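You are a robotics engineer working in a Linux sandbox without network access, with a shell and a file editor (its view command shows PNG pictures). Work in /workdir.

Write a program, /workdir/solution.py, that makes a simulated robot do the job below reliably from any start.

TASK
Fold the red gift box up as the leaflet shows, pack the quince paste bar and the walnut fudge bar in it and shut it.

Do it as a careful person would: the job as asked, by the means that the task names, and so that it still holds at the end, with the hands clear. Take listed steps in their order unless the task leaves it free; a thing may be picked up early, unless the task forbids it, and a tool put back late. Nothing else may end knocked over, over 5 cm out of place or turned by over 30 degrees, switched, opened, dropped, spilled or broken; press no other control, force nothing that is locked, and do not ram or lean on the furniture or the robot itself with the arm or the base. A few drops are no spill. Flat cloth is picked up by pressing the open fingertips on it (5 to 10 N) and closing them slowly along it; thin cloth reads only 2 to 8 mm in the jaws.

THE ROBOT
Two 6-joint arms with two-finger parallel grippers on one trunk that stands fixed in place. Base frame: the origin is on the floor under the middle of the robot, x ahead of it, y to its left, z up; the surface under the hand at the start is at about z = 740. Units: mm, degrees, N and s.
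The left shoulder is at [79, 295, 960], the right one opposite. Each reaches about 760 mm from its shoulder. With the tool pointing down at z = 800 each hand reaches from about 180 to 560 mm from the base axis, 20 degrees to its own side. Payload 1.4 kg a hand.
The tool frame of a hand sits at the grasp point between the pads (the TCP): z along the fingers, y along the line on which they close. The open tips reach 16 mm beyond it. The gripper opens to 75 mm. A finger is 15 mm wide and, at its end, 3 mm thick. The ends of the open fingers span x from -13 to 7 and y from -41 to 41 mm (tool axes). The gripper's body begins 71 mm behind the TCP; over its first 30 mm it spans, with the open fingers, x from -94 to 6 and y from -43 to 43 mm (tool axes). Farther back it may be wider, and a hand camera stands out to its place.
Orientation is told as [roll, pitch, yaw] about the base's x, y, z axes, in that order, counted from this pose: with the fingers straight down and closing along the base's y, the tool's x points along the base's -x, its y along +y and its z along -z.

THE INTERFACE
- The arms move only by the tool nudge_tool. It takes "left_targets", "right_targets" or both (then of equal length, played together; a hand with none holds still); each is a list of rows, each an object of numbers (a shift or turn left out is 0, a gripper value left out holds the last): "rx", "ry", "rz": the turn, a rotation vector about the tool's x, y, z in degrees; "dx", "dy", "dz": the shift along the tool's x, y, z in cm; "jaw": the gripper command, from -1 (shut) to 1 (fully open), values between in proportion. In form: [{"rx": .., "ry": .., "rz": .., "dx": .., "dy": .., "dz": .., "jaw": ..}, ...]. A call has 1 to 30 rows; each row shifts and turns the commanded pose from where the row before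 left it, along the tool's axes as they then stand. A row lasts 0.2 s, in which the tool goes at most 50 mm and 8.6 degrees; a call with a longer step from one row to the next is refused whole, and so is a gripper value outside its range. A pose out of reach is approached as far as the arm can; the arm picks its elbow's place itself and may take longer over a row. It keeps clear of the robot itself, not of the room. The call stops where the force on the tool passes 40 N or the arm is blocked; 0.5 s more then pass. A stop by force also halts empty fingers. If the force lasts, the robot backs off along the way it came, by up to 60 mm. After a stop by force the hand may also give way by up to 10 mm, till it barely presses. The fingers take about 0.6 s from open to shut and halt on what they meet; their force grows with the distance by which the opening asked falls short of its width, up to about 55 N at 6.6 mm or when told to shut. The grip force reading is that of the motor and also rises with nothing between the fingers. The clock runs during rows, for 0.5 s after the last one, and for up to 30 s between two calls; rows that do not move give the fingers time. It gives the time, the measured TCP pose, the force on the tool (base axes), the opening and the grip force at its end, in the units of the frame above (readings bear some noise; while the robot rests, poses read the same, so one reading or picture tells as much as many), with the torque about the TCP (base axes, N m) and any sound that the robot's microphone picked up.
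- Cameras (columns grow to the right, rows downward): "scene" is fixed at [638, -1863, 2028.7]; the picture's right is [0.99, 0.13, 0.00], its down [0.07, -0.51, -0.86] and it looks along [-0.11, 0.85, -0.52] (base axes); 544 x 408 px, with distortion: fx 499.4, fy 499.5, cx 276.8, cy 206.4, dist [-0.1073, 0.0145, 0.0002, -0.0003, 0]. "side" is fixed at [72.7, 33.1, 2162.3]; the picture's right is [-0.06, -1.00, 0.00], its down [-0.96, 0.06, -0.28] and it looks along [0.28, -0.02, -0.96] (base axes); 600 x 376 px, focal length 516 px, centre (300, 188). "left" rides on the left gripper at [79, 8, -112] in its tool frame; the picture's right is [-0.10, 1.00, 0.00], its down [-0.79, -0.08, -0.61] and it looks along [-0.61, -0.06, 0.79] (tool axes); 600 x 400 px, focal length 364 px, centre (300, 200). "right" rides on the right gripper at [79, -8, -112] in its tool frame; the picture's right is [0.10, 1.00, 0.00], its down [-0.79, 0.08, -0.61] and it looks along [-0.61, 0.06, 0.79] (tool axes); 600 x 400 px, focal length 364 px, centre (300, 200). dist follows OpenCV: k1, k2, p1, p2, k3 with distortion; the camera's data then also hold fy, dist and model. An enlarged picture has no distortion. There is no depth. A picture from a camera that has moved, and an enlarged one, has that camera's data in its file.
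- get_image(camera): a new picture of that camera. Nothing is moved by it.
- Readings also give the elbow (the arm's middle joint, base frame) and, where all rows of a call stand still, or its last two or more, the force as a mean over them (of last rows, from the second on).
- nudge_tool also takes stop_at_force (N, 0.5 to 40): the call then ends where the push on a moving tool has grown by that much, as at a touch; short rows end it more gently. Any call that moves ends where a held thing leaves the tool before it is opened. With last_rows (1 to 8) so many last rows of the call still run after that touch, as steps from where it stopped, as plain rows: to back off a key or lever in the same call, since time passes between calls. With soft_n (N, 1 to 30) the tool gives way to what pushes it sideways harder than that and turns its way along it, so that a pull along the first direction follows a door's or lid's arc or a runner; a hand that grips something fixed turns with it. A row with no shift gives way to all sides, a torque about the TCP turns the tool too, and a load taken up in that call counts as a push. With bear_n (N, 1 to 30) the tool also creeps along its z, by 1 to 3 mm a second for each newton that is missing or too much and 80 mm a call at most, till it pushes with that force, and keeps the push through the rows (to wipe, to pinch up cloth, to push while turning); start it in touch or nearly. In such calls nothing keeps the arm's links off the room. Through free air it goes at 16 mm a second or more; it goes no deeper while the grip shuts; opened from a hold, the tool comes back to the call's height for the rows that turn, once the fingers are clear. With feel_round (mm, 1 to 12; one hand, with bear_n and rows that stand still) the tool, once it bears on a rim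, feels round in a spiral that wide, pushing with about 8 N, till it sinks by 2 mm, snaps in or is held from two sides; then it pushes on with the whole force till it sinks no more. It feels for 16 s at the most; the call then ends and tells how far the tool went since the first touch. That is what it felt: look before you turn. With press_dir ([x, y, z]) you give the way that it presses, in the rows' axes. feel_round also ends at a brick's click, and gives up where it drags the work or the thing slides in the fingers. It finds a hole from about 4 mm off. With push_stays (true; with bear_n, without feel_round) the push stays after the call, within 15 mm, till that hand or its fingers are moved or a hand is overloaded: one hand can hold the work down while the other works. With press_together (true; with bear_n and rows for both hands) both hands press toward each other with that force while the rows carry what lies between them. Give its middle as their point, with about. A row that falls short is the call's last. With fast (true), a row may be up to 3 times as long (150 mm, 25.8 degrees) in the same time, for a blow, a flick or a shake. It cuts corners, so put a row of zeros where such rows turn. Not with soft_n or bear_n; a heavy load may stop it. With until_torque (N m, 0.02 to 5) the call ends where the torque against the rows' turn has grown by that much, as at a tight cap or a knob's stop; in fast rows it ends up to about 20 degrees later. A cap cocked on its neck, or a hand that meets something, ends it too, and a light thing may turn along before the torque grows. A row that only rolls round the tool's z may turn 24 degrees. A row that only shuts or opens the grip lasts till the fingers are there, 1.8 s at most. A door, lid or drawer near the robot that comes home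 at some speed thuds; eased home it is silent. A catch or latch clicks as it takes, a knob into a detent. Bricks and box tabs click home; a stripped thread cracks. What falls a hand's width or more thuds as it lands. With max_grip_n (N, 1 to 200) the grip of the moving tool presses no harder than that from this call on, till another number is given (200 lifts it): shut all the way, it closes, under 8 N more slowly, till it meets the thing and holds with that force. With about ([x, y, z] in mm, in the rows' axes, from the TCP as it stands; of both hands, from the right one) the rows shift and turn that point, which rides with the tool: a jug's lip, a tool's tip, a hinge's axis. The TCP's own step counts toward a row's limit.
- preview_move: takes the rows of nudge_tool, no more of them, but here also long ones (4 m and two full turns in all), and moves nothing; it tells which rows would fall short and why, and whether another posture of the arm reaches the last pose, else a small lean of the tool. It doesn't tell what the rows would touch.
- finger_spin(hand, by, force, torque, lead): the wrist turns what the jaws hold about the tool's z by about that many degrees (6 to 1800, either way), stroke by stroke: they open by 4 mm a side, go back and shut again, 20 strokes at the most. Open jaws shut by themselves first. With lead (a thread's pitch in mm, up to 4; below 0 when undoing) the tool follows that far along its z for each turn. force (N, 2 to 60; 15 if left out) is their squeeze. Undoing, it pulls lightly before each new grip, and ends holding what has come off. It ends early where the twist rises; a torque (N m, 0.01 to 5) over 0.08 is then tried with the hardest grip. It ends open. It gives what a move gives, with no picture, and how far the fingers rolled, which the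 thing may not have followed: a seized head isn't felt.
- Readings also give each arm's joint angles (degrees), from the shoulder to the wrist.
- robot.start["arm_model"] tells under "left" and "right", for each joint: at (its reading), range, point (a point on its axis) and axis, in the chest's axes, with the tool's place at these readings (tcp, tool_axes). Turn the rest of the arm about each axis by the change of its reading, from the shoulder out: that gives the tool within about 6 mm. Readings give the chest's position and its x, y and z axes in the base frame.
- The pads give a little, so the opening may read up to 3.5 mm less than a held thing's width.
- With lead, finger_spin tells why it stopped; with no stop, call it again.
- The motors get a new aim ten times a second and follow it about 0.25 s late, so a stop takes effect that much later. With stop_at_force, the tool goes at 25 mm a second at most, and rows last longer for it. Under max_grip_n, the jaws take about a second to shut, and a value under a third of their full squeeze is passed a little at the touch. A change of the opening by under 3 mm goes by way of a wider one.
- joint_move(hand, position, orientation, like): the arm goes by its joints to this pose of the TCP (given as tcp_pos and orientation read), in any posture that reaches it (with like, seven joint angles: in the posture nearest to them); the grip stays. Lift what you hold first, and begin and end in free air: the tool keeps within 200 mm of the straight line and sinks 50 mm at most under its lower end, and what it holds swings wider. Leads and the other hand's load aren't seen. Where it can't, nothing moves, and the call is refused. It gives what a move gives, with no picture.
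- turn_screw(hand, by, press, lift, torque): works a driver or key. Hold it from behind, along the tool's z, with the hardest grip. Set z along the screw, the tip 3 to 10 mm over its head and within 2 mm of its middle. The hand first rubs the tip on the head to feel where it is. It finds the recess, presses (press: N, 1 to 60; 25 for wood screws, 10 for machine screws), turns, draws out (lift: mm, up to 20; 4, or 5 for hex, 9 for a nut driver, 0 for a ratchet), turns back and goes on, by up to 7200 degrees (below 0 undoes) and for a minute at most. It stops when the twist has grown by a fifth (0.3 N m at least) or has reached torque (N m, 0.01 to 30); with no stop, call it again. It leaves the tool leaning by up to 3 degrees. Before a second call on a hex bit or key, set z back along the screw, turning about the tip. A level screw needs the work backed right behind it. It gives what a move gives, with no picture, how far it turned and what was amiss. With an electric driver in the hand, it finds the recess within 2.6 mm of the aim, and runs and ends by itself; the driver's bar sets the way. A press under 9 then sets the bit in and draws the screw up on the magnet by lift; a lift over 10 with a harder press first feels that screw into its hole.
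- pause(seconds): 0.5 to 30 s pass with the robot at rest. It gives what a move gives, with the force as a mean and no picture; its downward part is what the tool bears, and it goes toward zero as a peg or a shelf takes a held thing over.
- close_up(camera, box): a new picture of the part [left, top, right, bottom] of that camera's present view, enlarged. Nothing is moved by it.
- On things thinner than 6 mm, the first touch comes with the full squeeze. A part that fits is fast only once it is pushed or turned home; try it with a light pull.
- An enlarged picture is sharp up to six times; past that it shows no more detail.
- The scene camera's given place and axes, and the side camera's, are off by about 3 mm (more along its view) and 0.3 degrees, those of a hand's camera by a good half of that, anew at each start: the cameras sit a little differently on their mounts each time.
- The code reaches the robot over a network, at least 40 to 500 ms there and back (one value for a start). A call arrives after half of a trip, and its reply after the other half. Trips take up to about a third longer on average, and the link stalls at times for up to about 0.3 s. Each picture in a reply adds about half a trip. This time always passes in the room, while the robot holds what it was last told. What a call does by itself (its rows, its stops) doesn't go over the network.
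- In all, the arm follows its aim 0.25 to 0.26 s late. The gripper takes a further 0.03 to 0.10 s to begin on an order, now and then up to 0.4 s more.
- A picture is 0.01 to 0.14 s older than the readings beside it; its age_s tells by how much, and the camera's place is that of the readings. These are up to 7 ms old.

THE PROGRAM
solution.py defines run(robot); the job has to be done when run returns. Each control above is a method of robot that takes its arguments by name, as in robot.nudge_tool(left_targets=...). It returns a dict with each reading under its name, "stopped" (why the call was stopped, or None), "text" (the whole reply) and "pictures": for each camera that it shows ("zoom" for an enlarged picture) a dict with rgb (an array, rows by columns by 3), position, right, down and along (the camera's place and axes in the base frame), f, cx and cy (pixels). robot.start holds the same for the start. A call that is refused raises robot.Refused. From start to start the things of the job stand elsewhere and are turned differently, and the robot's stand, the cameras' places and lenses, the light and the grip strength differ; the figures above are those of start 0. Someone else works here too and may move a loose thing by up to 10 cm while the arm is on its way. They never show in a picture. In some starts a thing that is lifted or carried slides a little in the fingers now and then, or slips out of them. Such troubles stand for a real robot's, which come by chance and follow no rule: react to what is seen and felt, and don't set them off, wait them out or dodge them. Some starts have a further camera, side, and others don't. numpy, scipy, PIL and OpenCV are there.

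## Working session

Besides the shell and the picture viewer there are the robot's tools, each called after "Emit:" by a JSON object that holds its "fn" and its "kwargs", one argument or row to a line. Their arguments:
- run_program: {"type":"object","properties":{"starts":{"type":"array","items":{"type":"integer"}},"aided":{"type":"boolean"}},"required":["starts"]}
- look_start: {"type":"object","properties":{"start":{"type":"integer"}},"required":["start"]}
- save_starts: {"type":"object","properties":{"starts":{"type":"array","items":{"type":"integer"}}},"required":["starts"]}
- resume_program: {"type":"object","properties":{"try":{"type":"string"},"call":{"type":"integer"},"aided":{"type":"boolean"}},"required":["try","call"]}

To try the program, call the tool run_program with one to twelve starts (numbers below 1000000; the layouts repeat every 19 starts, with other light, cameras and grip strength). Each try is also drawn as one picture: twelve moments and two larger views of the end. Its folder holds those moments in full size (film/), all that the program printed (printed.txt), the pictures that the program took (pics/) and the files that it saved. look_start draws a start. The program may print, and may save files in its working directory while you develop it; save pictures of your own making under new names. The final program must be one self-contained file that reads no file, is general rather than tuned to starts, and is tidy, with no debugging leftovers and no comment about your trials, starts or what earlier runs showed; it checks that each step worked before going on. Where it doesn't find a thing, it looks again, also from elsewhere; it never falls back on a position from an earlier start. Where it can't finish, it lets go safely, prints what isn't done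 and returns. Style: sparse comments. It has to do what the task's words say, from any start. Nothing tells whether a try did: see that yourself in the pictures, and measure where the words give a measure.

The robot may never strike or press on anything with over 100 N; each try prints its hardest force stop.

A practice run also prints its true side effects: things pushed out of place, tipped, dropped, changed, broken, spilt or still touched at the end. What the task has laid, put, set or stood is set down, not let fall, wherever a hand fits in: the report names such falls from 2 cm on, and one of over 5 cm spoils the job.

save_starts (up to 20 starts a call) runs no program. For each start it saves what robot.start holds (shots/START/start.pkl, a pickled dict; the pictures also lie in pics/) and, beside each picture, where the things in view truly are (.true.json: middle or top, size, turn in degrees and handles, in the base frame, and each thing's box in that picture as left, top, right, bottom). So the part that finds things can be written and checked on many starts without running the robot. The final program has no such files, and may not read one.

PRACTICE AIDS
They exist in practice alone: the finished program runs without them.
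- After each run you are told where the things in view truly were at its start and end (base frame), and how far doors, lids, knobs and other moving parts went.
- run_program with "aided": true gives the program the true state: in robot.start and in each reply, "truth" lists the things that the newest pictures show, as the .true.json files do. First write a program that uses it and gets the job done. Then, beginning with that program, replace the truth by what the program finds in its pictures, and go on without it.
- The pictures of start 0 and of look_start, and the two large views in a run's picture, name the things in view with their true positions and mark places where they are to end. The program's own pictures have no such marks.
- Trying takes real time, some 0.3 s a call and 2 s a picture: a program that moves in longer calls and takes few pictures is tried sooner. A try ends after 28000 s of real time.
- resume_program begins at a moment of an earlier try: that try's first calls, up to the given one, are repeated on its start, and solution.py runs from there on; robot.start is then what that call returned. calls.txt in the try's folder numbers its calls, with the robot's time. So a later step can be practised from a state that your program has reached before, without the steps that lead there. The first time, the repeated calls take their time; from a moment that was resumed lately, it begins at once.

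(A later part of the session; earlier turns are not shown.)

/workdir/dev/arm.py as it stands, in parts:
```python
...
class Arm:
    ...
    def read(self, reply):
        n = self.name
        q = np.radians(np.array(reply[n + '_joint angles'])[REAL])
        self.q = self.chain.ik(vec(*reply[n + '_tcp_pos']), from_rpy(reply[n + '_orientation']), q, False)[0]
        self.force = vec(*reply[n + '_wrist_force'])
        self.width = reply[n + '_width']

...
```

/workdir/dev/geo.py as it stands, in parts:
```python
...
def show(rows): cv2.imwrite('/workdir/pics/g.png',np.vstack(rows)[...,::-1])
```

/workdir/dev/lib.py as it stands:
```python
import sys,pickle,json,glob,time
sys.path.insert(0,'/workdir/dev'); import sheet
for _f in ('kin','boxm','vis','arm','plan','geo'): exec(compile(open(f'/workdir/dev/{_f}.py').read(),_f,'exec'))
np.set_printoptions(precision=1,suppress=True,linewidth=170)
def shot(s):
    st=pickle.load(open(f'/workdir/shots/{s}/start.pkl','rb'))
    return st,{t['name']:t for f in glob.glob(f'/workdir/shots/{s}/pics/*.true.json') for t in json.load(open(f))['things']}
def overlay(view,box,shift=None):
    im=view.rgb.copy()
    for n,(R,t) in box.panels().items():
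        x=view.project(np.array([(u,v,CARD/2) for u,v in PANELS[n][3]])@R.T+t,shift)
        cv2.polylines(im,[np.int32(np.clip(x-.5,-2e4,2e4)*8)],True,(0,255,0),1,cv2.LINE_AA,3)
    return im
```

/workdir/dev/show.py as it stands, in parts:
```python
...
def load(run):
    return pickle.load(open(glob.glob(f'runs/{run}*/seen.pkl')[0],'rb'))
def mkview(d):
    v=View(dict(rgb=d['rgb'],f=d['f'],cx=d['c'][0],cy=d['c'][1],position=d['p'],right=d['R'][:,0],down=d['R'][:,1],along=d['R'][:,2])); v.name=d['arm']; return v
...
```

```bash
cd /workdir; for s in 27 14 21 25; do echo "== $s"; grep -E "^(under|home|light|down [lr] [0-9]+ tip \(-?[789]|see|Start|pushed|held [0-9]|MARK)" runs/083_start$s/printed.txt | sed -E 's/ (wing[LR])=[-0-9.]+//g; s/ err \([-0-9 ]+\)//' | awk '/MARK rollR/{exit} {print}' | cut -c1-170 | grep -v "^light\|^pushed\|^MARK"; done | head -130
```

```text
== 27
see 31 box 415,21,742 -170 0
under r 40 tip (30 261 33) F (2 -1 1) w75.2 | lid=4 tuck=1.3 back=4 front=3 box 415,21,744 -170 3
held 145 r 54 tip (23 15 27) F (7 10 16) w0.0 | bearR=-28 lid=-15 back=147 bearL=-28 front=13 box 409,24,741 -169 0
see 61 bearR=-13 lid=-3 tuck=-1.3 back=86 front=13 box 409,24,741 -169 0
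held 144 l 69 tip (32 -12 28) F (4 -8 9) w0.0 | bearR=-13 lid=-3 back=76 bearL=-13 fearR=-28 front=147 fearL=-28 box 410,24,741 -169 0
see 76 bearR=-13 lid=-3 tuck=-1.3 back=75 fearR=-13 front=86 fearL=-13 box 409,24,741 -169 0
see 83 tuck=-1.3 bearL=-13 fearR=-13 fearL=-13 box 428,-1,741 -89 0
see 94 bearR=89 lid=-3 back=67 bearL=-12 fearR=89 front=78 fearL=-13 box 429,-1,741 -89 0
see 106 bearR=89 lid=-3 back=66 bearL=88 fearR=89 front=76 fearL=93 box 430,0,741 -89 0
under l 118 tip (-196 -10 34) F (-1 1 2) w74.9 | bearR=89 back=86 bearL=88 fearR=89 outerL=8 front=87 fearL=93 topL=17 innerL=10 box 431,1,741 -89 0
see 123 bearR=89 lid=-3 back=86 bearL=88 fearR=89 outerL=41 front=87 fearL=93 innerL=6 box 431,1,741 -88 0
home l 129 tip (-84 -3 28) F (3 1 0) w8.6 | bearR=89 back=86 outerR=0.5 bearL=90 fearR=89 outerL=90 front=86 fearL=90 topL=70 innerL=110 box 433,2,741 -89 0
down l 132 tip (-84 -7 24) F (-1 -3 21) w8.8 | bearR=89 back=85 bearL=90 fearR=89 outerL=90 front=85 fearL=90 topL=71 innerL=109 box 433,3,741 -88 0
down l 136 tip (-86 -13 21) F (-1 -5 27) w8.9 | bearR=89 back=85 bearL=90 fearR=89 outerL=90 front=85 fearL=90 topL=75 innerL=105 box 433,4,741 -88 0
down l 140 tip (-88 -18 16) F (-1 -4 29) w8.7 | bearR=89 back=85 bearL=90 fearR=89 outerL=90 front=85 fearL=90 topL=77 innerL=104 box 433,4,741 -88 0
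see 144 bearR=89 lid=-3 back=85 bearL=90 fearR=89 outerL=90 front=85 fearL=90 topL=76 innerL=103 box 434,4,741 -88 0
see 148 bearR=89 lid=-3 back=85 bearL=89 fearR=89 outerL=90 front=85 fearL=89 topL=85 innerL=94 box 434,5,741 -88 0
see 154 bearR=89 lid=-3 back=85 bearL=89 fearR=89 outerL=90 front=85 fearL=89 topL=85 innerL=94 box 431,3,741 -89 0
under r 162 tip (217 -9 22) F (5 -2 3) w75.1 | bearR=89 back=85 outerR=2.9 topR=6 innerR=6 bearL=89 fearR=89 outerL=90 front=85 fearL=89 topL=85 innerL=94 box 433,4,741 -
under r 171 tip (196 -14 31) F (1 1 2) w75.0 | bearR=89 back=85 outerR=8 topR=13 innerR=8 bearL=89 fearR=89 outerL=90 front=85 fearL=89 topL=85 innerL=94 box 434,4,741 -8
see 176 bearR=89 lid=-3 back=85 innerR=4 bearL=89 fearR=89 outerL=90 front=85 fearL=89 topL=85 innerL=94 box 434,4,741 -88 0
home r 182 tip (83 1 27) F (-2 2 0) w8.5 | bearR=90 back=85 outerR=90 topR=69 innerR=111 bearL=89 fearR=90 outerL=90 front=85 fearL=89 topL=85 innerL=94 box 436,4,741 -88
down r 185 tip (83 -2 25) F (1 -4 24) w8.9 | bearR=90 back=85 outerR=90 topR=68 innerR=112 bearL=89 fearR=90 outerL=90 front=85 fearL=89 topL=85 innerL=94 box 435,3,741 -
down r 189 tip (84 -12 1) F (0 0 18) w8.7 | bearR=90 back=85 outerR=90 topR=81 innerR=99 bearL=89 fearR=90 outerL=90 front=85 fearL=89 topL=85 innerL=94 box 435,2,741 -88
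see 193 bearR=90 lid=-2.9 back=85 outerR=90 innerR=99 bearL=89 fearR=90 outerL=90 front=85 fearL=89 topL=85 innerL=94 box 435,2,741 -88 0
== 14
see 54 fearR=0.6 outerL=-0.7 box 402,-19,742 -15 0
under l 63 tip (-31 268 31) F (-3 0 1) w74.7 | fearR=0.6 front=2.0 back=4 lid=4 tuck=1.4 box 403,-19,743 -15 2
held 146 l 77 tip (-24 11 28) F (-2 8 16) w0.2 | fearR=0.6 front=13 bearR=-28 bearL=-28 back=147 lid=-19 tuck=-5 box 399,-21,741 -16 0
see 84 fearR=0.6 front=13 bearL=-13 back=85 lid=-6 tuck=-1.3 box 399,-22,741 -16 0
held 143 r 92 tip (-19 -13 28) F (-1 -8 8) w0.2 | fearR=-23 front=145 fearL=-23 bearR=-13 bearL=-13 back=77 lid=-6 box 399,-22,741 -16 0
see 99 fearR=-10 front=85 fearL=-10 bearL=-13 back=77 lid=-6 tuck=-1.3 box 399,-21,741 -16 0
see 106 fearR=-10 fearL=-10 bearR=-13 tuck=-1.2 box 427,3,741 -90 0
see 117 fearR=96 front=73 outerR=0.5 fearL=-10 bearR=85 bearL=-12 back=69 lid=-6 box 428,2,741 -90 0
see 129 fearR=96 front=74 fearL=94 bearR=85 bearL=85 back=67 lid=-6 box 428,3,741 -90 0
under l 141 tip (-196 -11 31) F (1 1 2) w75.1 | fearR=96 front=86 innerL=9 topL=15 fearL=94 outerL=8 bearR=85 bearL=85 back=86 box 429,3,741 -90 0
see 146 fearR=96 front=86 innerL=6 fearL=94 outerL=42 bearR=85 bearL=85 back=85 lid=-7 box 429,3,741 -90 0
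home l 152 tip (-82 -2 27) F (3 3 0) w8.7 | fearR=96 front=86 outerR=0.7 innerL=111 topL=69 fearL=90 outerL=90 bearR=85 bearL=90 back=85 box 430,3,741 -90 0
down l 155 tip (-84 -13 0) F (1 1 12) w9.1 | fearR=96 front=86 innerL=99 topL=82 fearL=90 outerL=90 bearR=85 bearL=90 back=85 box 430,4,741 -89 0 heard: click, click
see 159 fearR=96 front=86 innerL=98 topL=81 fearL=89 outerL=90 bearR=85 bearL=89 back=85 lid=-7 box 430,4,741 -89 0
see 165 fearR=96 front=86 innerL=98 topL=81 fearL=89 outerL=90 bearR=85 bearL=89 back=85 lid=-7 box 428,3,741 -90 0
under r 173 tip (197 -10 32) F (0 0 1) w74.6 | fearR=96 front=86 topR=15 innerR=8 outerR=10 innerL=98 topL=81 fearL=89 outerL=90 bearR=85 bearL=89 back=85 box 429,3,741 -
see 178 fearR=96 front=86 innerR=4 innerL=98 topL=81 fearL=89 outerL=90 bearR=85 bearL=89 back=85 lid=-7 box 429,2,741 -90 0
home r 184 tip (85 -3 28) F (-3 4 -1) w8.4 | fearR=90 front=86 topR=69 innerR=111 outerR=90 innerL=98 topL=81 fearL=89 outerL=90 bearR=90 bearL=89 back=85 box 431,2,742 -
see 187 fearR=88 front=85 innerR=59 innerL=98 topL=81 fearL=89 outerL=90 bearR=85 bearL=89 back=85 lid=-7 box 431,2,741 -89 0
home r 192 tip (86 -9 20) F (-3 2 0) w8.2 | fearR=90 front=86 topR=69 innerR=111 outerR=90 innerL=98 topL=81 fearL=89 outerL=90 bearR=90 bearL=89 back=85 box 433,1,742 -8
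down r 195 tip (87 -16 2) F (-1 1 12) w9.9 | fearR=90 front=86 topR=82 innerR=98 outerR=90 innerL=98 topL=81 fearL=90 outerL=90 bearR=90 bearL=89 back=85 box 433,1,741 -8
see 199 fearR=89 front=86 topR=82 innerR=97 outerR=90 innerL=98 topL=81 fearL=90 outerL=90 bearR=89 bearL=89 back=85 box 433,0,741 -89 0
== 21
see 45  box 460,46,742 -167 0
see 52  box 438,32,742 -170 0
under r 61 tip (29 261 34) F (1 -1 2) w75.0 | back=4 lid=4 tuck=1.5 front=4 box 439,32,745 -170 4
held 146 r 75 tip (25 12 27) F (5 9 16) w0.1 | bearR=-29 back=147 lid=-13 tuck=-4 front=13 bearL=-29 box 435,33,741 -169 0
see 82 bearR=-14 back=86 tuck=-1.0 front=13 box 434,33,741 -169 0
held 145 l 91 tip (28 -11 28) F (5 -8 10) w0.0 | bearR=-14 fearR=-30 back=75 front=148 bearL=-14 fearL=-30 box 434,33,741 -169 0
see 98 bearR=-13 fearR=-14 back=75 tuck=-0.9 front=87 fearL=-14 box 434,33,741 -169 0
see 105 fearR=-14 tuck=-0.9 bearL=-13 fearL=-14 box 424,0,741 -90 0
see 116 bearR=86 fearR=90 back=68 front=76 bearL=-12 fearL=-14 box 425,0,741 -90 0
see 128 bearR=86 fearR=90 back=68 front=76 bearL=87 fearL=92 box 425,1,741 -90 0
under l 140 tip (-201 -10 31) F (-2 1 1) w75.2 | bearR=86 fearR=90 back=87 front=88 bearL=87 fearL=92 outerL=9 topL=12 innerL=6 box 426,1,741 -90 0
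see 145 bearR=86 fearR=90 back=87 front=88 bearL=87 fearL=92 outerL=44 innerL=1.4 box 426,1,741 -90 0
home l 151 tip (-83 -2 27) F (3 2 0) w8.1 | bearR=86 fearR=90 back=86 front=87 bearL=90 fearL=90 outerL=90 topL=71 innerL=109 box 428,1,741 -90 0
down l 154 tip (-82 -11 22) F (-1 -3 24) w9.0 | bearR=86 fearR=90 back=86 front=87 bearL=90 fearL=90 outerL=90 topL=71 innerL=109 box 428,3,741 -90 0
down l 158 tip (-83 -14 17) F (-1 -5 27) w8.6 | bearR=86 fearR=90 back=86 front=87 bearL=90 fearL=90 outerL=90 topL=82 innerL=98 box 428,4,741 -90 0 heard: click, click
see 162 bearR=86 fearR=90 back=86 front=87 bearL=90 fearL=90 outerL=90 topL=82 innerL=98 box 428,4,741 -90 0
see 168 bearR=86 fearR=90 back=86 front=87 bearL=90 fearL=90 outerL=90 topL=82 innerL=98 box 427,3,741 -90 0
under r 176 tip (195 -10 33) F (0 0 1) w74.7 | innerR=8 topR=14 bearR=86 outerR=10 fearR=90 back=86 front=87 bearL=90 fearL=90 outerL=90 topL=82 innerL=98 box 428,2,741 -
see 181 innerR=4 bearR=86 fearR=90 back=86 front=87 bearL=90 fearL=90 outerL=90 topL=82 innerL=98 box 428,2,741 -90 0
home r 187 tip (80 0 30) F (1 2 0) w15.1 | innerR=93 topR=76 bearR=90 outerR=90 fearR=90 back=86 front=87 bearL=90 fearL=90 outerL=90 topL=82 innerL=98 box 429,1,742 -90 
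down r 190 tip (80 -3 17) F (0 0 15) w16.7 | innerR=94 topR=76 bearR=89 outerR=89 fearR=89 back=86 front=87 bearL=90 fearL=90 outerL=90 topL=82 innerL=98 box 429,1,741 -9
down r 194 tip (82 -5 3) F (0 1 12) w16.3 | innerR=101 topR=72 bearR=89 outerR=89 fearR=89 back=86 front=87 bearL=90 fearL=90 outerL=90 topL=82 innerL=98 box 427,-1,741 -
down r 199 tip (86 -7 -3) F (1 -2 23) w9.0 | innerR=100 topR=81 bearR=90 outerR=90 fearR=90 back=86 front=87 bearL=90 fearL=90 outerL=90 topL=82 innerL=98 box 425,-3,741 
see 203 innerR=98 bearR=90 outerR=90 fearR=90 back=86 front=87 bearL=90 fearL=90 outerL=90 topL=82 innerL=98 box 425,-4,741 -94 0
== 25
see 43  box 421,30,742 -169 0
under r 52 tip (30 266 34) F (4 -1 2) w75.0 | front=2.6 back=4 lid=4 tuck=1.3 box 421,31,744 -169 3
held 147 r 66 tip (28 11 26) F (5 8 14) w0.3 | front=13 back=146 bearL=-27 bearR=-27 lid=-13 tuck=-4 box 421,32,741 -169 0
see 73 front=13 back=86 bearR=-12 lid=-0.5 tuck=-1.2 box 420,32,741 -169 0
held 145 l 82 tip (29 -10 29) F (3 -7 10) w0.0 | front=147 fearL=-29 fearR=-29 back=75 bearL=-12 bearR=-12 lid=-0.5 box 421,31,741 -169 0
see 89 front=87 fearL=-14 fearR=-14 back=75 bearR=-12 lid=-0.5 tuck=-1.2 box 421,31,741 -169 0
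see 96 fearL=-14 fearR=-14 bearL=-12 lid=-0.5 tuck=-1.2 box 423,-1,741 -89 0
see 107 front=76 fearL=-14 fearR=91 back=67 bearL=-10 bearR=85 lid=-0.5 box 424,-2,741 -89 0
see 119 front=75 fearL=92 fearR=91 back=67 bearL=87 bearR=84 lid=-0.5 box 424,-1,741 -89 0
under l 131 tip (-195 -11 32) F (0 0 2) w74.8 | front=88 fearL=92 fearR=91 outerL=9 topL=15 innerL=10 back=86 bearL=87 bearR=84 box 425,0,741 -89 0
see 136 front=88 fearL=92 fearR=91 innerL=6 back=86 bearL=87 bearR=84 lid=-0.5 box 425,0,741 -89 0
home l 142 tip (-79 0 28) F (-1 4 -1) w15.7 | front=88 fearL=90 fearR=91 outerL=90 topL=77 innerL=92 back=86 bearL=90 bearR=84 box 425,0,741 -89 0
down l 145 tip (-81 -2 13) F (1 0 12) w17.2 | front=88 fearL=89 fearR=91 outerL=89 topL=76 innerL=94 back=86 bearL=89 bearR=84 box 425,0,741 -89 0
down l 149 tip (-81 -4 -2) F (1 0 14) w16.4 | front=88 fearL=90 fearR=91 outerL=90 topL=71 innerL=104 back=85 bearL=89 bearR=84 box 420,5,741 -85 0
down l 154 tip (-84 -4 -3) F (0 -1 20) w10.9 | front=87 fearL=90 fearR=91 outerL=90 topL=82 innerL=98 back=85 bearL=90 bearR=84 box 420,6,741 -84 0 heard: click, click
see 158 front=87 fearL=90 fearR=91 outerL=90 topL=82 innerL=98 back=85 bearL=89 bearR=84 box 420,6,741 -84 0
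see 164 front=87 fearL=90 fearR=91 outerL=90 topL=82 innerL=98 back=85 bearL=89 bearR=84 box 417,4,741 -85 0
under r 172 tip (199 -9 32) F (0 1 1) w74.9 | front=87 fearL=90 fearR=91 outerL=90 outerR=9 topL=82 topR=16 innerL=98 back=85 innerR=7 bearL=89 bearR=84 box 418,4,741 -85
see 177 front=87 fearL=90 fearR=91 outerL=90 topL=82 innerL=98 back=85 innerR=4 bearL=89 bearR=85 box 418,3,741 -85 0
home r 183 tip (83 -3 27) F (-3 5 0) w8.3 | front=86 fearL=89 fearR=90 outerL=90 outerR=90 topL=82 topR=70 innerL=98 back=85 innerR=110 bearL=89 bearR=90 box 420,2,741 -8
down r 186 tip (85 -13 1) F (-1 1 8) w9.7 | front=86 fearL=90 fearR=90 outerL=90 outerR=90 topL=82 topR=84 innerL=98 back=85 innerR=97 bearL=89 bearR=90 box 420,0,741 -85
see 190 front=86 fearL=90 fearR=89 outerL=90 outerR=90 topL=82 innerL=98 back=85 innerR=96 bearL=89 bearR=89 box 420,0,741 -85 0
```

```bash
cd /workdir; python3 dev/show.py 083_start27 box 0,1,2,3,4,5,6 raw; python3 - <<'P'
import pickle
for e in pickle.load(open('runs/083_start27/seen.pkl','rb')): print(e['kind'],e['n'],e['names'] if e['kind']!='covered' else '',[v['arm'] for v in e['views']],end=' | ')
P
```

```text
survey 4 () ['left'] | survey 6 () ['left'] | survey 8 () ['left'] | survey 10 () ['left'] | survey 12 () ['left'] | survey 15 () ['right'] | survey 17 () ['right'] | survey 19 () ['right'] | survey 21 () ['right'] | survey 23 () ['right'] | box 31 () ['left', 'right'] | covered 41  ['right'] | box 61 ('back', 'front', 'lid', 'bearL', 'bearR') ['left', 'right'] | box 76 ('back', 'front', 'lid', 'fearL', 'fearR') ['left', 'right'] | box 83 ('back', 'front', 'lid') ['left', 'right'] | box 94 ('front', 'back', 'fearR', 'bearR') ['right'] | box 106 ('front', 'back', 'fearL', 'bearL') ['left'] | covered 119  ['left'] | box 123 ('front',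 'back', 'outerL', 'topL') ['left'] | box 144 ('front', 'back', 'outerL', 'topL', 'innerL') ['left'] | box 148 ('front', 'back', 'outerL', 'topL', 'innerL') ['left'] | box 154 ('front', 'back', 'outerR', 'topR', 'innerR') ['right'] | covered 163  ['right'] | covered 172  ['right'] | box 176 ('front', 'back', 'outerR', 'topR') ['right'] | box 193 ('front', 'back', 'outerR', 'topR', 'innerR') ['right'] | box 197 () ['left', 'right'] | bar 199 quince paste bar ['left'] | box 212 ('back', 'lid', 'tuck') ['left', 'right'] | bar 214 walnut fudge bar ['right'] | box 227 () ['left', 'right'] | bar 229 walnut fudge bar ['right'] | box 243 ('back', 'lid', 'tuck') ['left', 'right'] | box 258 ('back', 'lid', 'tuck', 'wingL') ['left', 'right'] | box 273 ('back', 'lid', 'tuck', 'wingR') ['left', 'right'] | box 284 ('back', 'lid', 'tuck') ['left', 'right'] | box 294 ('back', 'lid') ['left', 'right'] | 
```

View /workdir/pics/s.png

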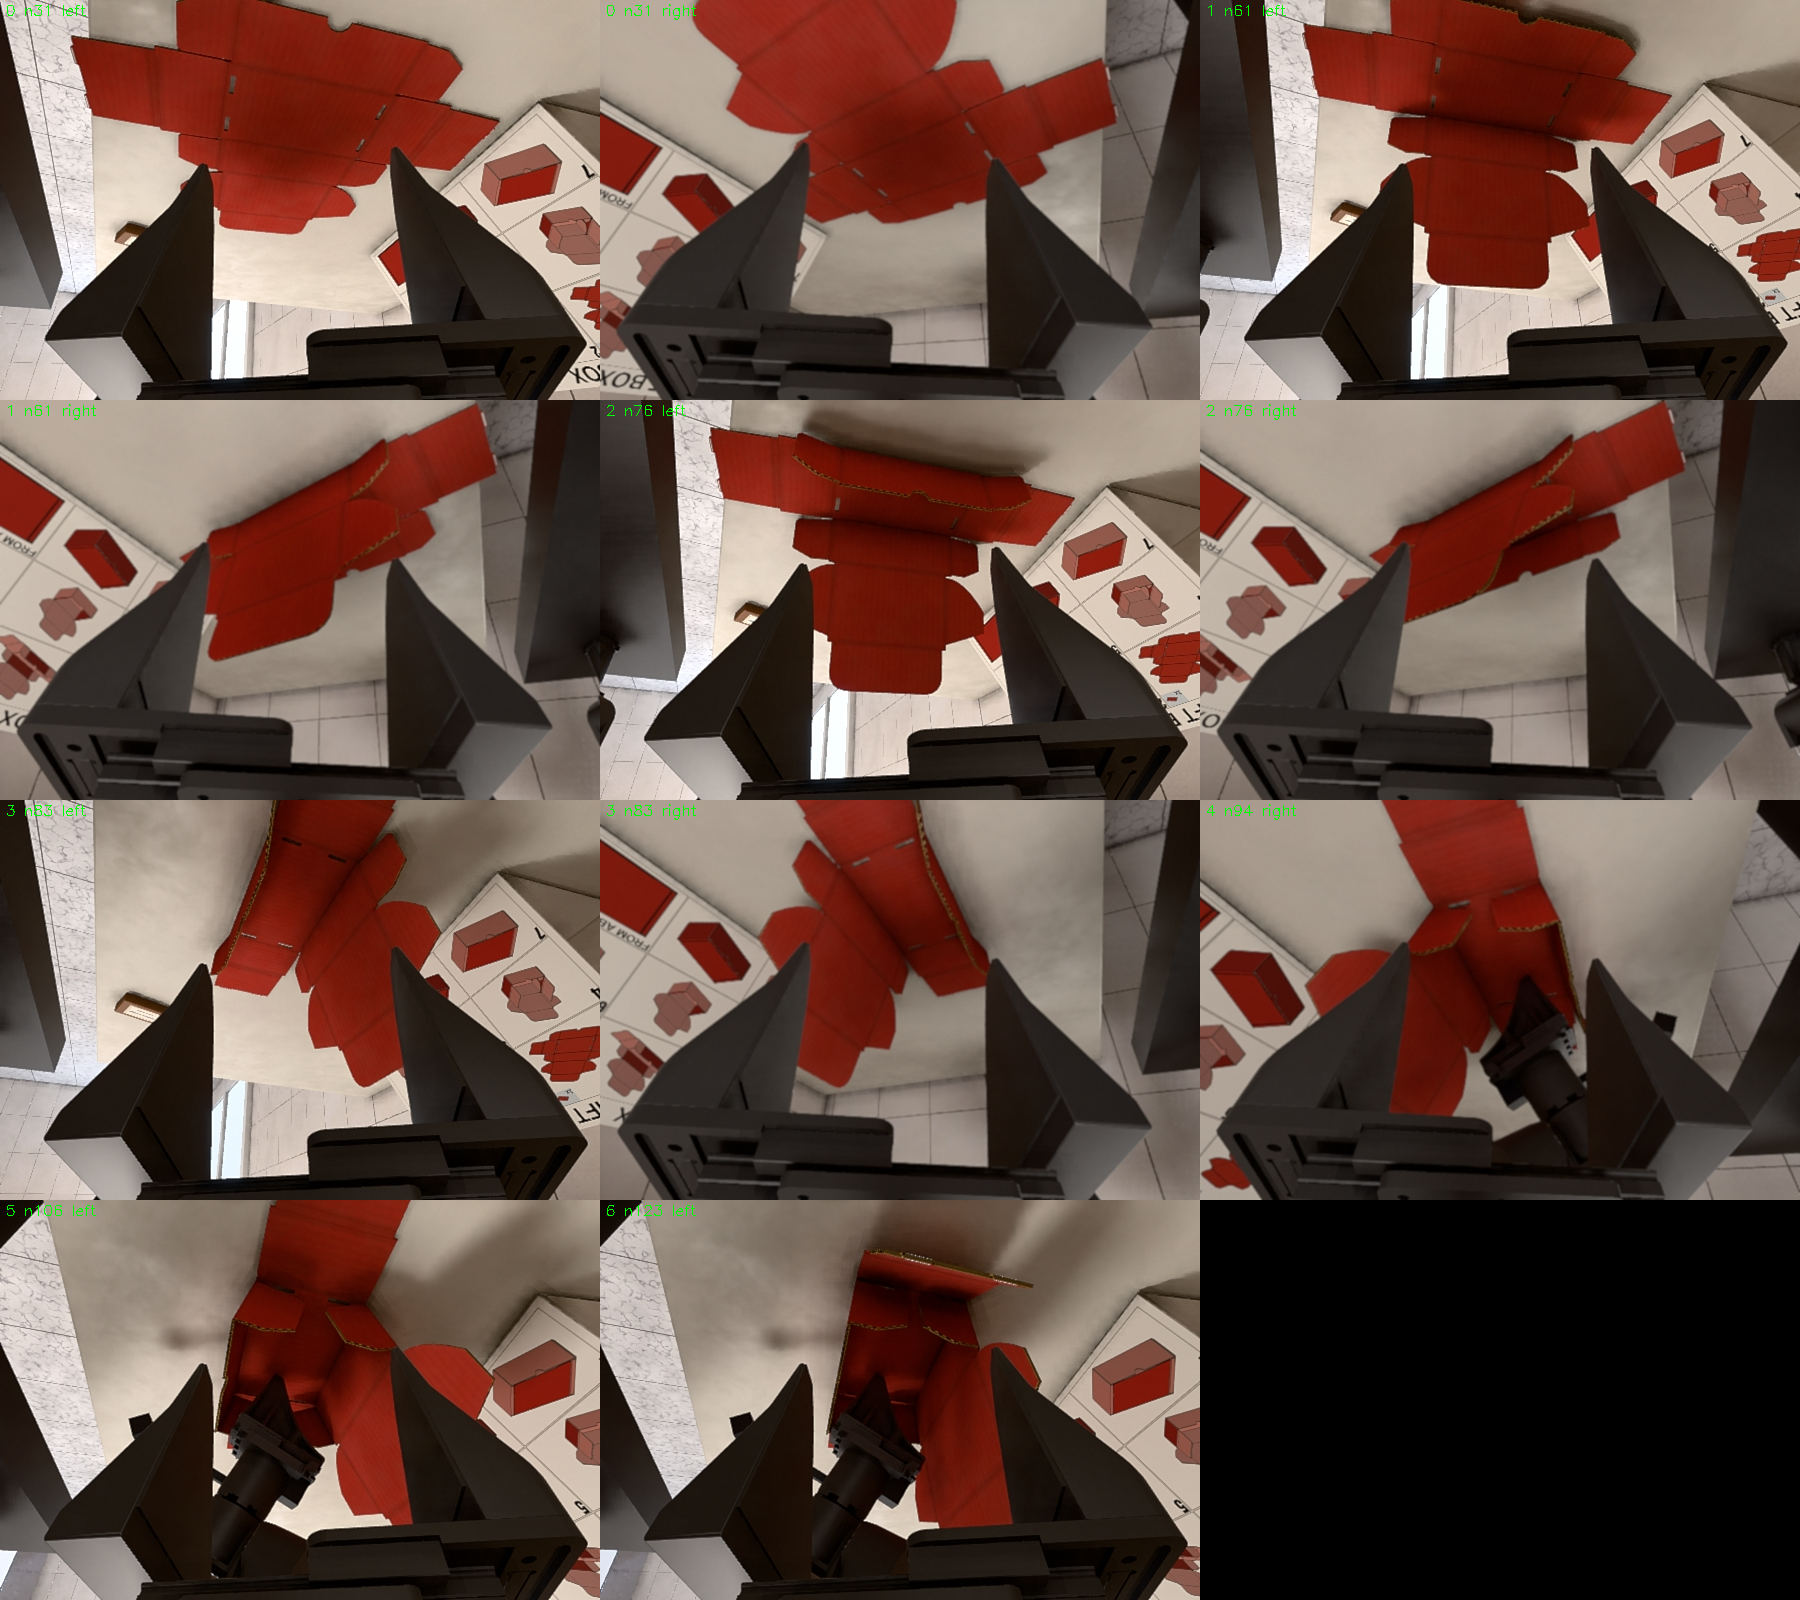

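```bash
cd /workdir; python3 dev/show.py 083_start27 box 7,11,12,13,15,16,18,19 raw; python3 - <<'P'
import cv2
im=cv2.imread('/workdir/pics/s.png'); cv2.imwrite('/workdir/pics/s.png',cv2.resize(im,None,fx=.9,fy=.9,interpolation=cv2.INTER_AREA))
P
```

```text
(no output)
```

View /workdir/pics/s.png

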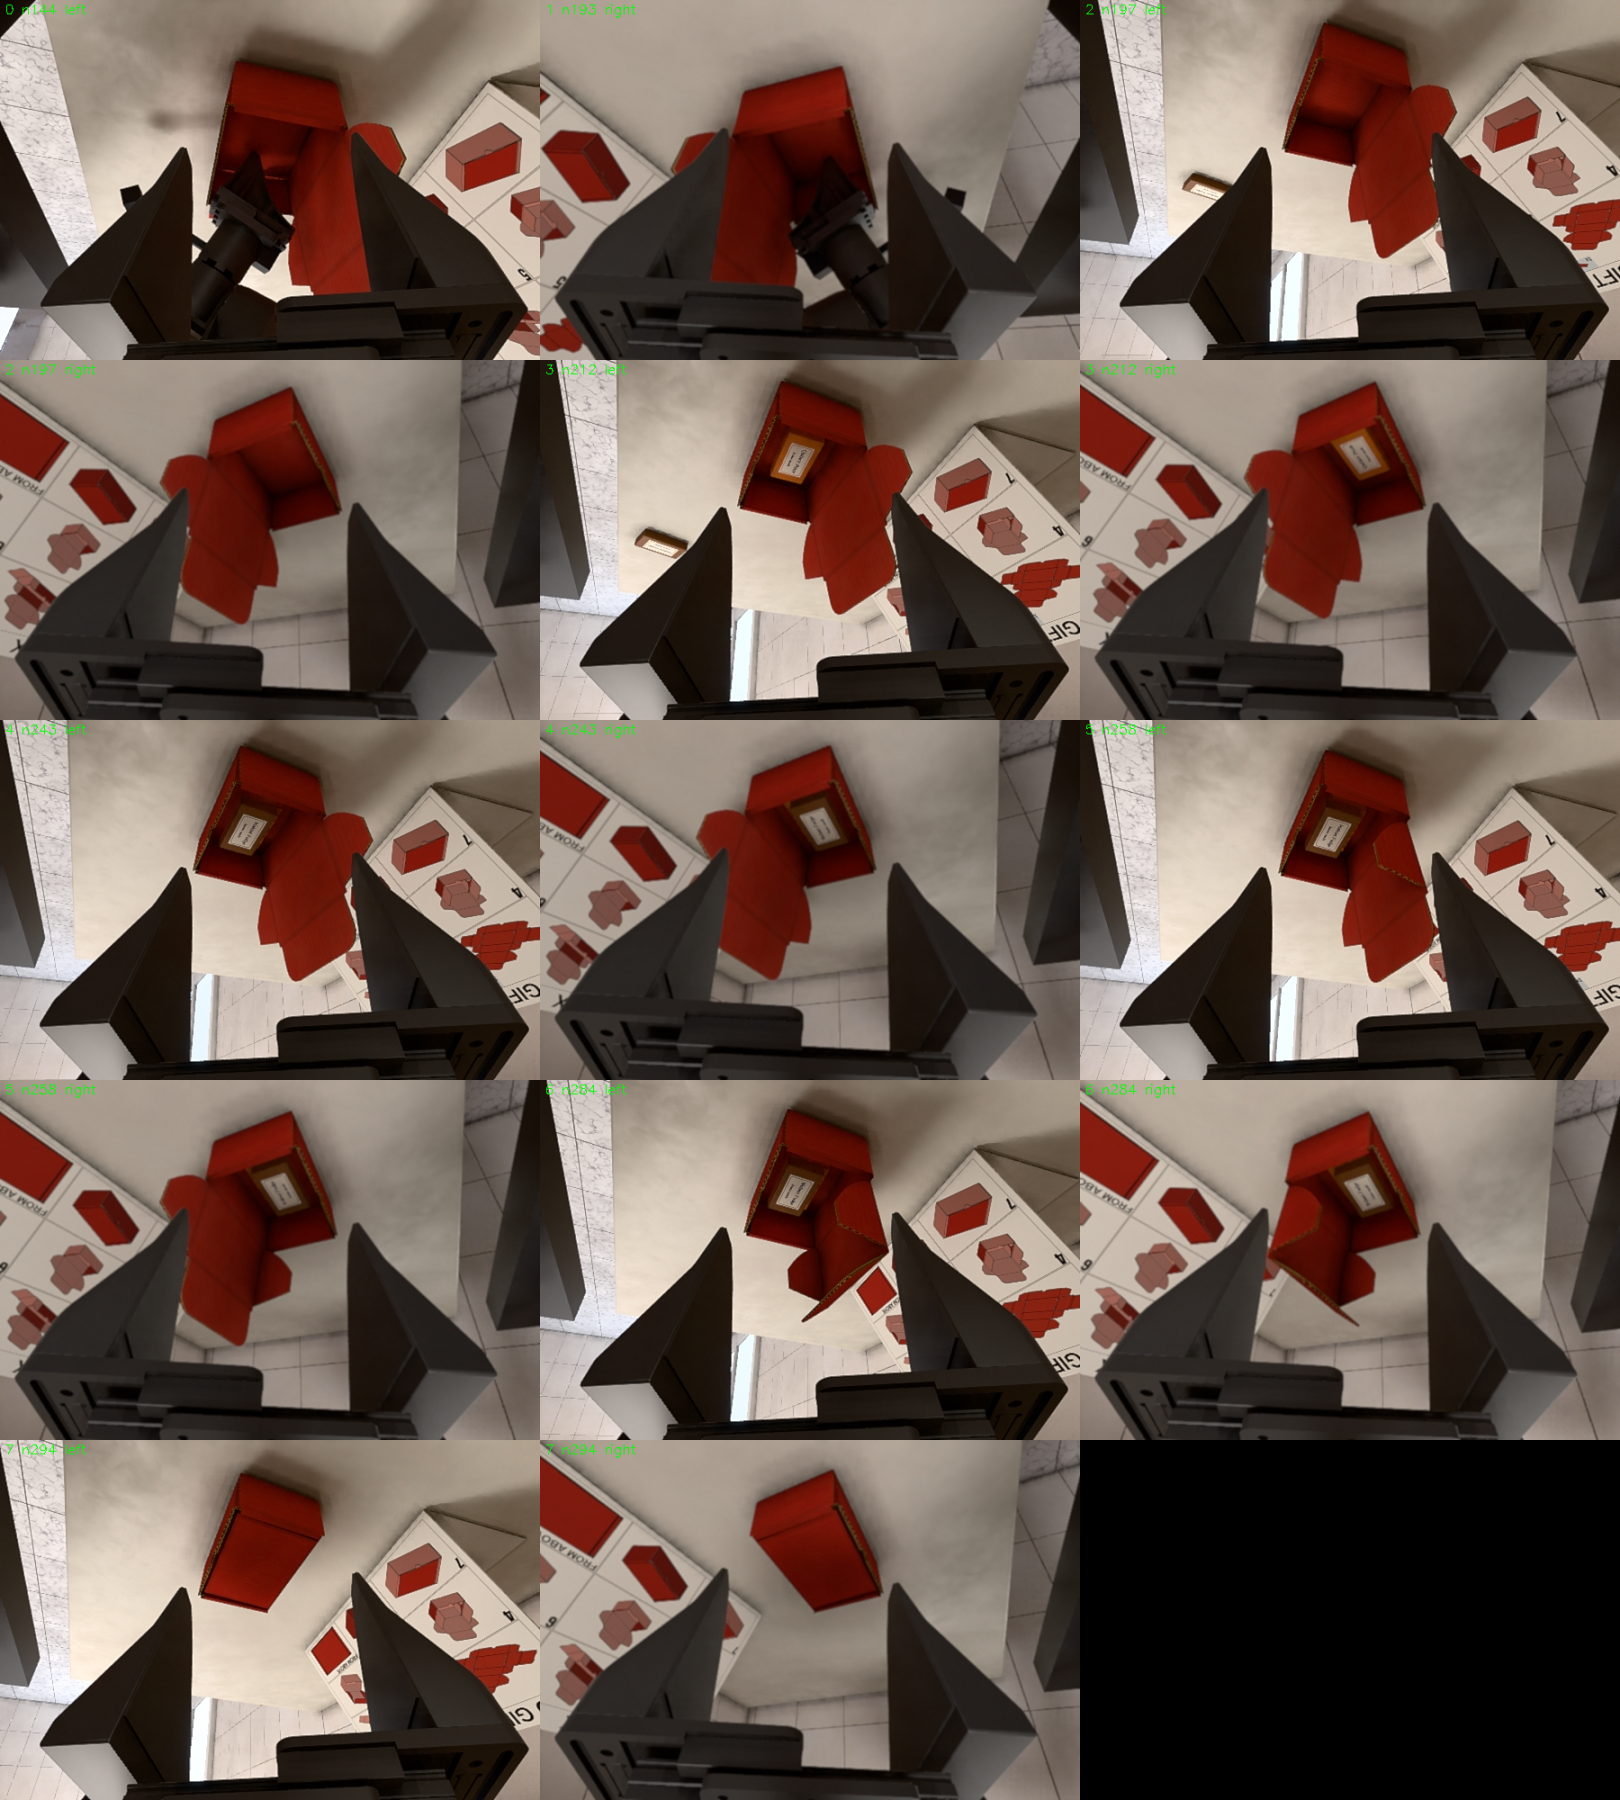

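```bash
cd /workdir; cat > dev/t42.py <<'P'
exec(open('dev/show.py').read().split("if __name__")[0])
ims=[]
for run,ns in (('083_start14',(117,187)),('083_start26',(198,)),('083_start21',(116,)),('083_start25',(119,)),('083_start26',(297,))):
    for e in load(run):
        if e['kind']=='box' and e['n'] in ns:
            v=mkview(e['views'][0]); s=cv2.GaussianBlur(v.rgb.astype('f4'),(0,0),.8)
            K=(s[...,1]-s[...,2])/(s[...,0]+20); T=cv2.morphologyEx(K,cv2.MORPH_TOPHAT,np.ones((7,7)))
            g=np.log(s[...,0]+15); E=np.hypot(cv2.Sobel(g,-1,1,0),cv2.Sobel(g,-1,0,1))/8
            c=lambda a:cv2.resize(a[:260,150:450],None,fx=1.5,fy=1.5,interpolation=cv2.INTER_CUBIC)
            gr=lambda a:np.dstack([np.uint8(np.clip(a,0,1)*255)]*3)
            ims.append(np.hstack([c(v.rgb),c(gr(T*8)),c(gr(E*12)),c(gr(v.red))]))
cv2.imwrite('pics/s.png',cv2.resize(np.vstack(ims),None,fx=.85,fy=.85,interpolation=cv2.INTER_AREA)[...,::-1])
P
python3 dev/t42.py
```

```text
(no output)
```

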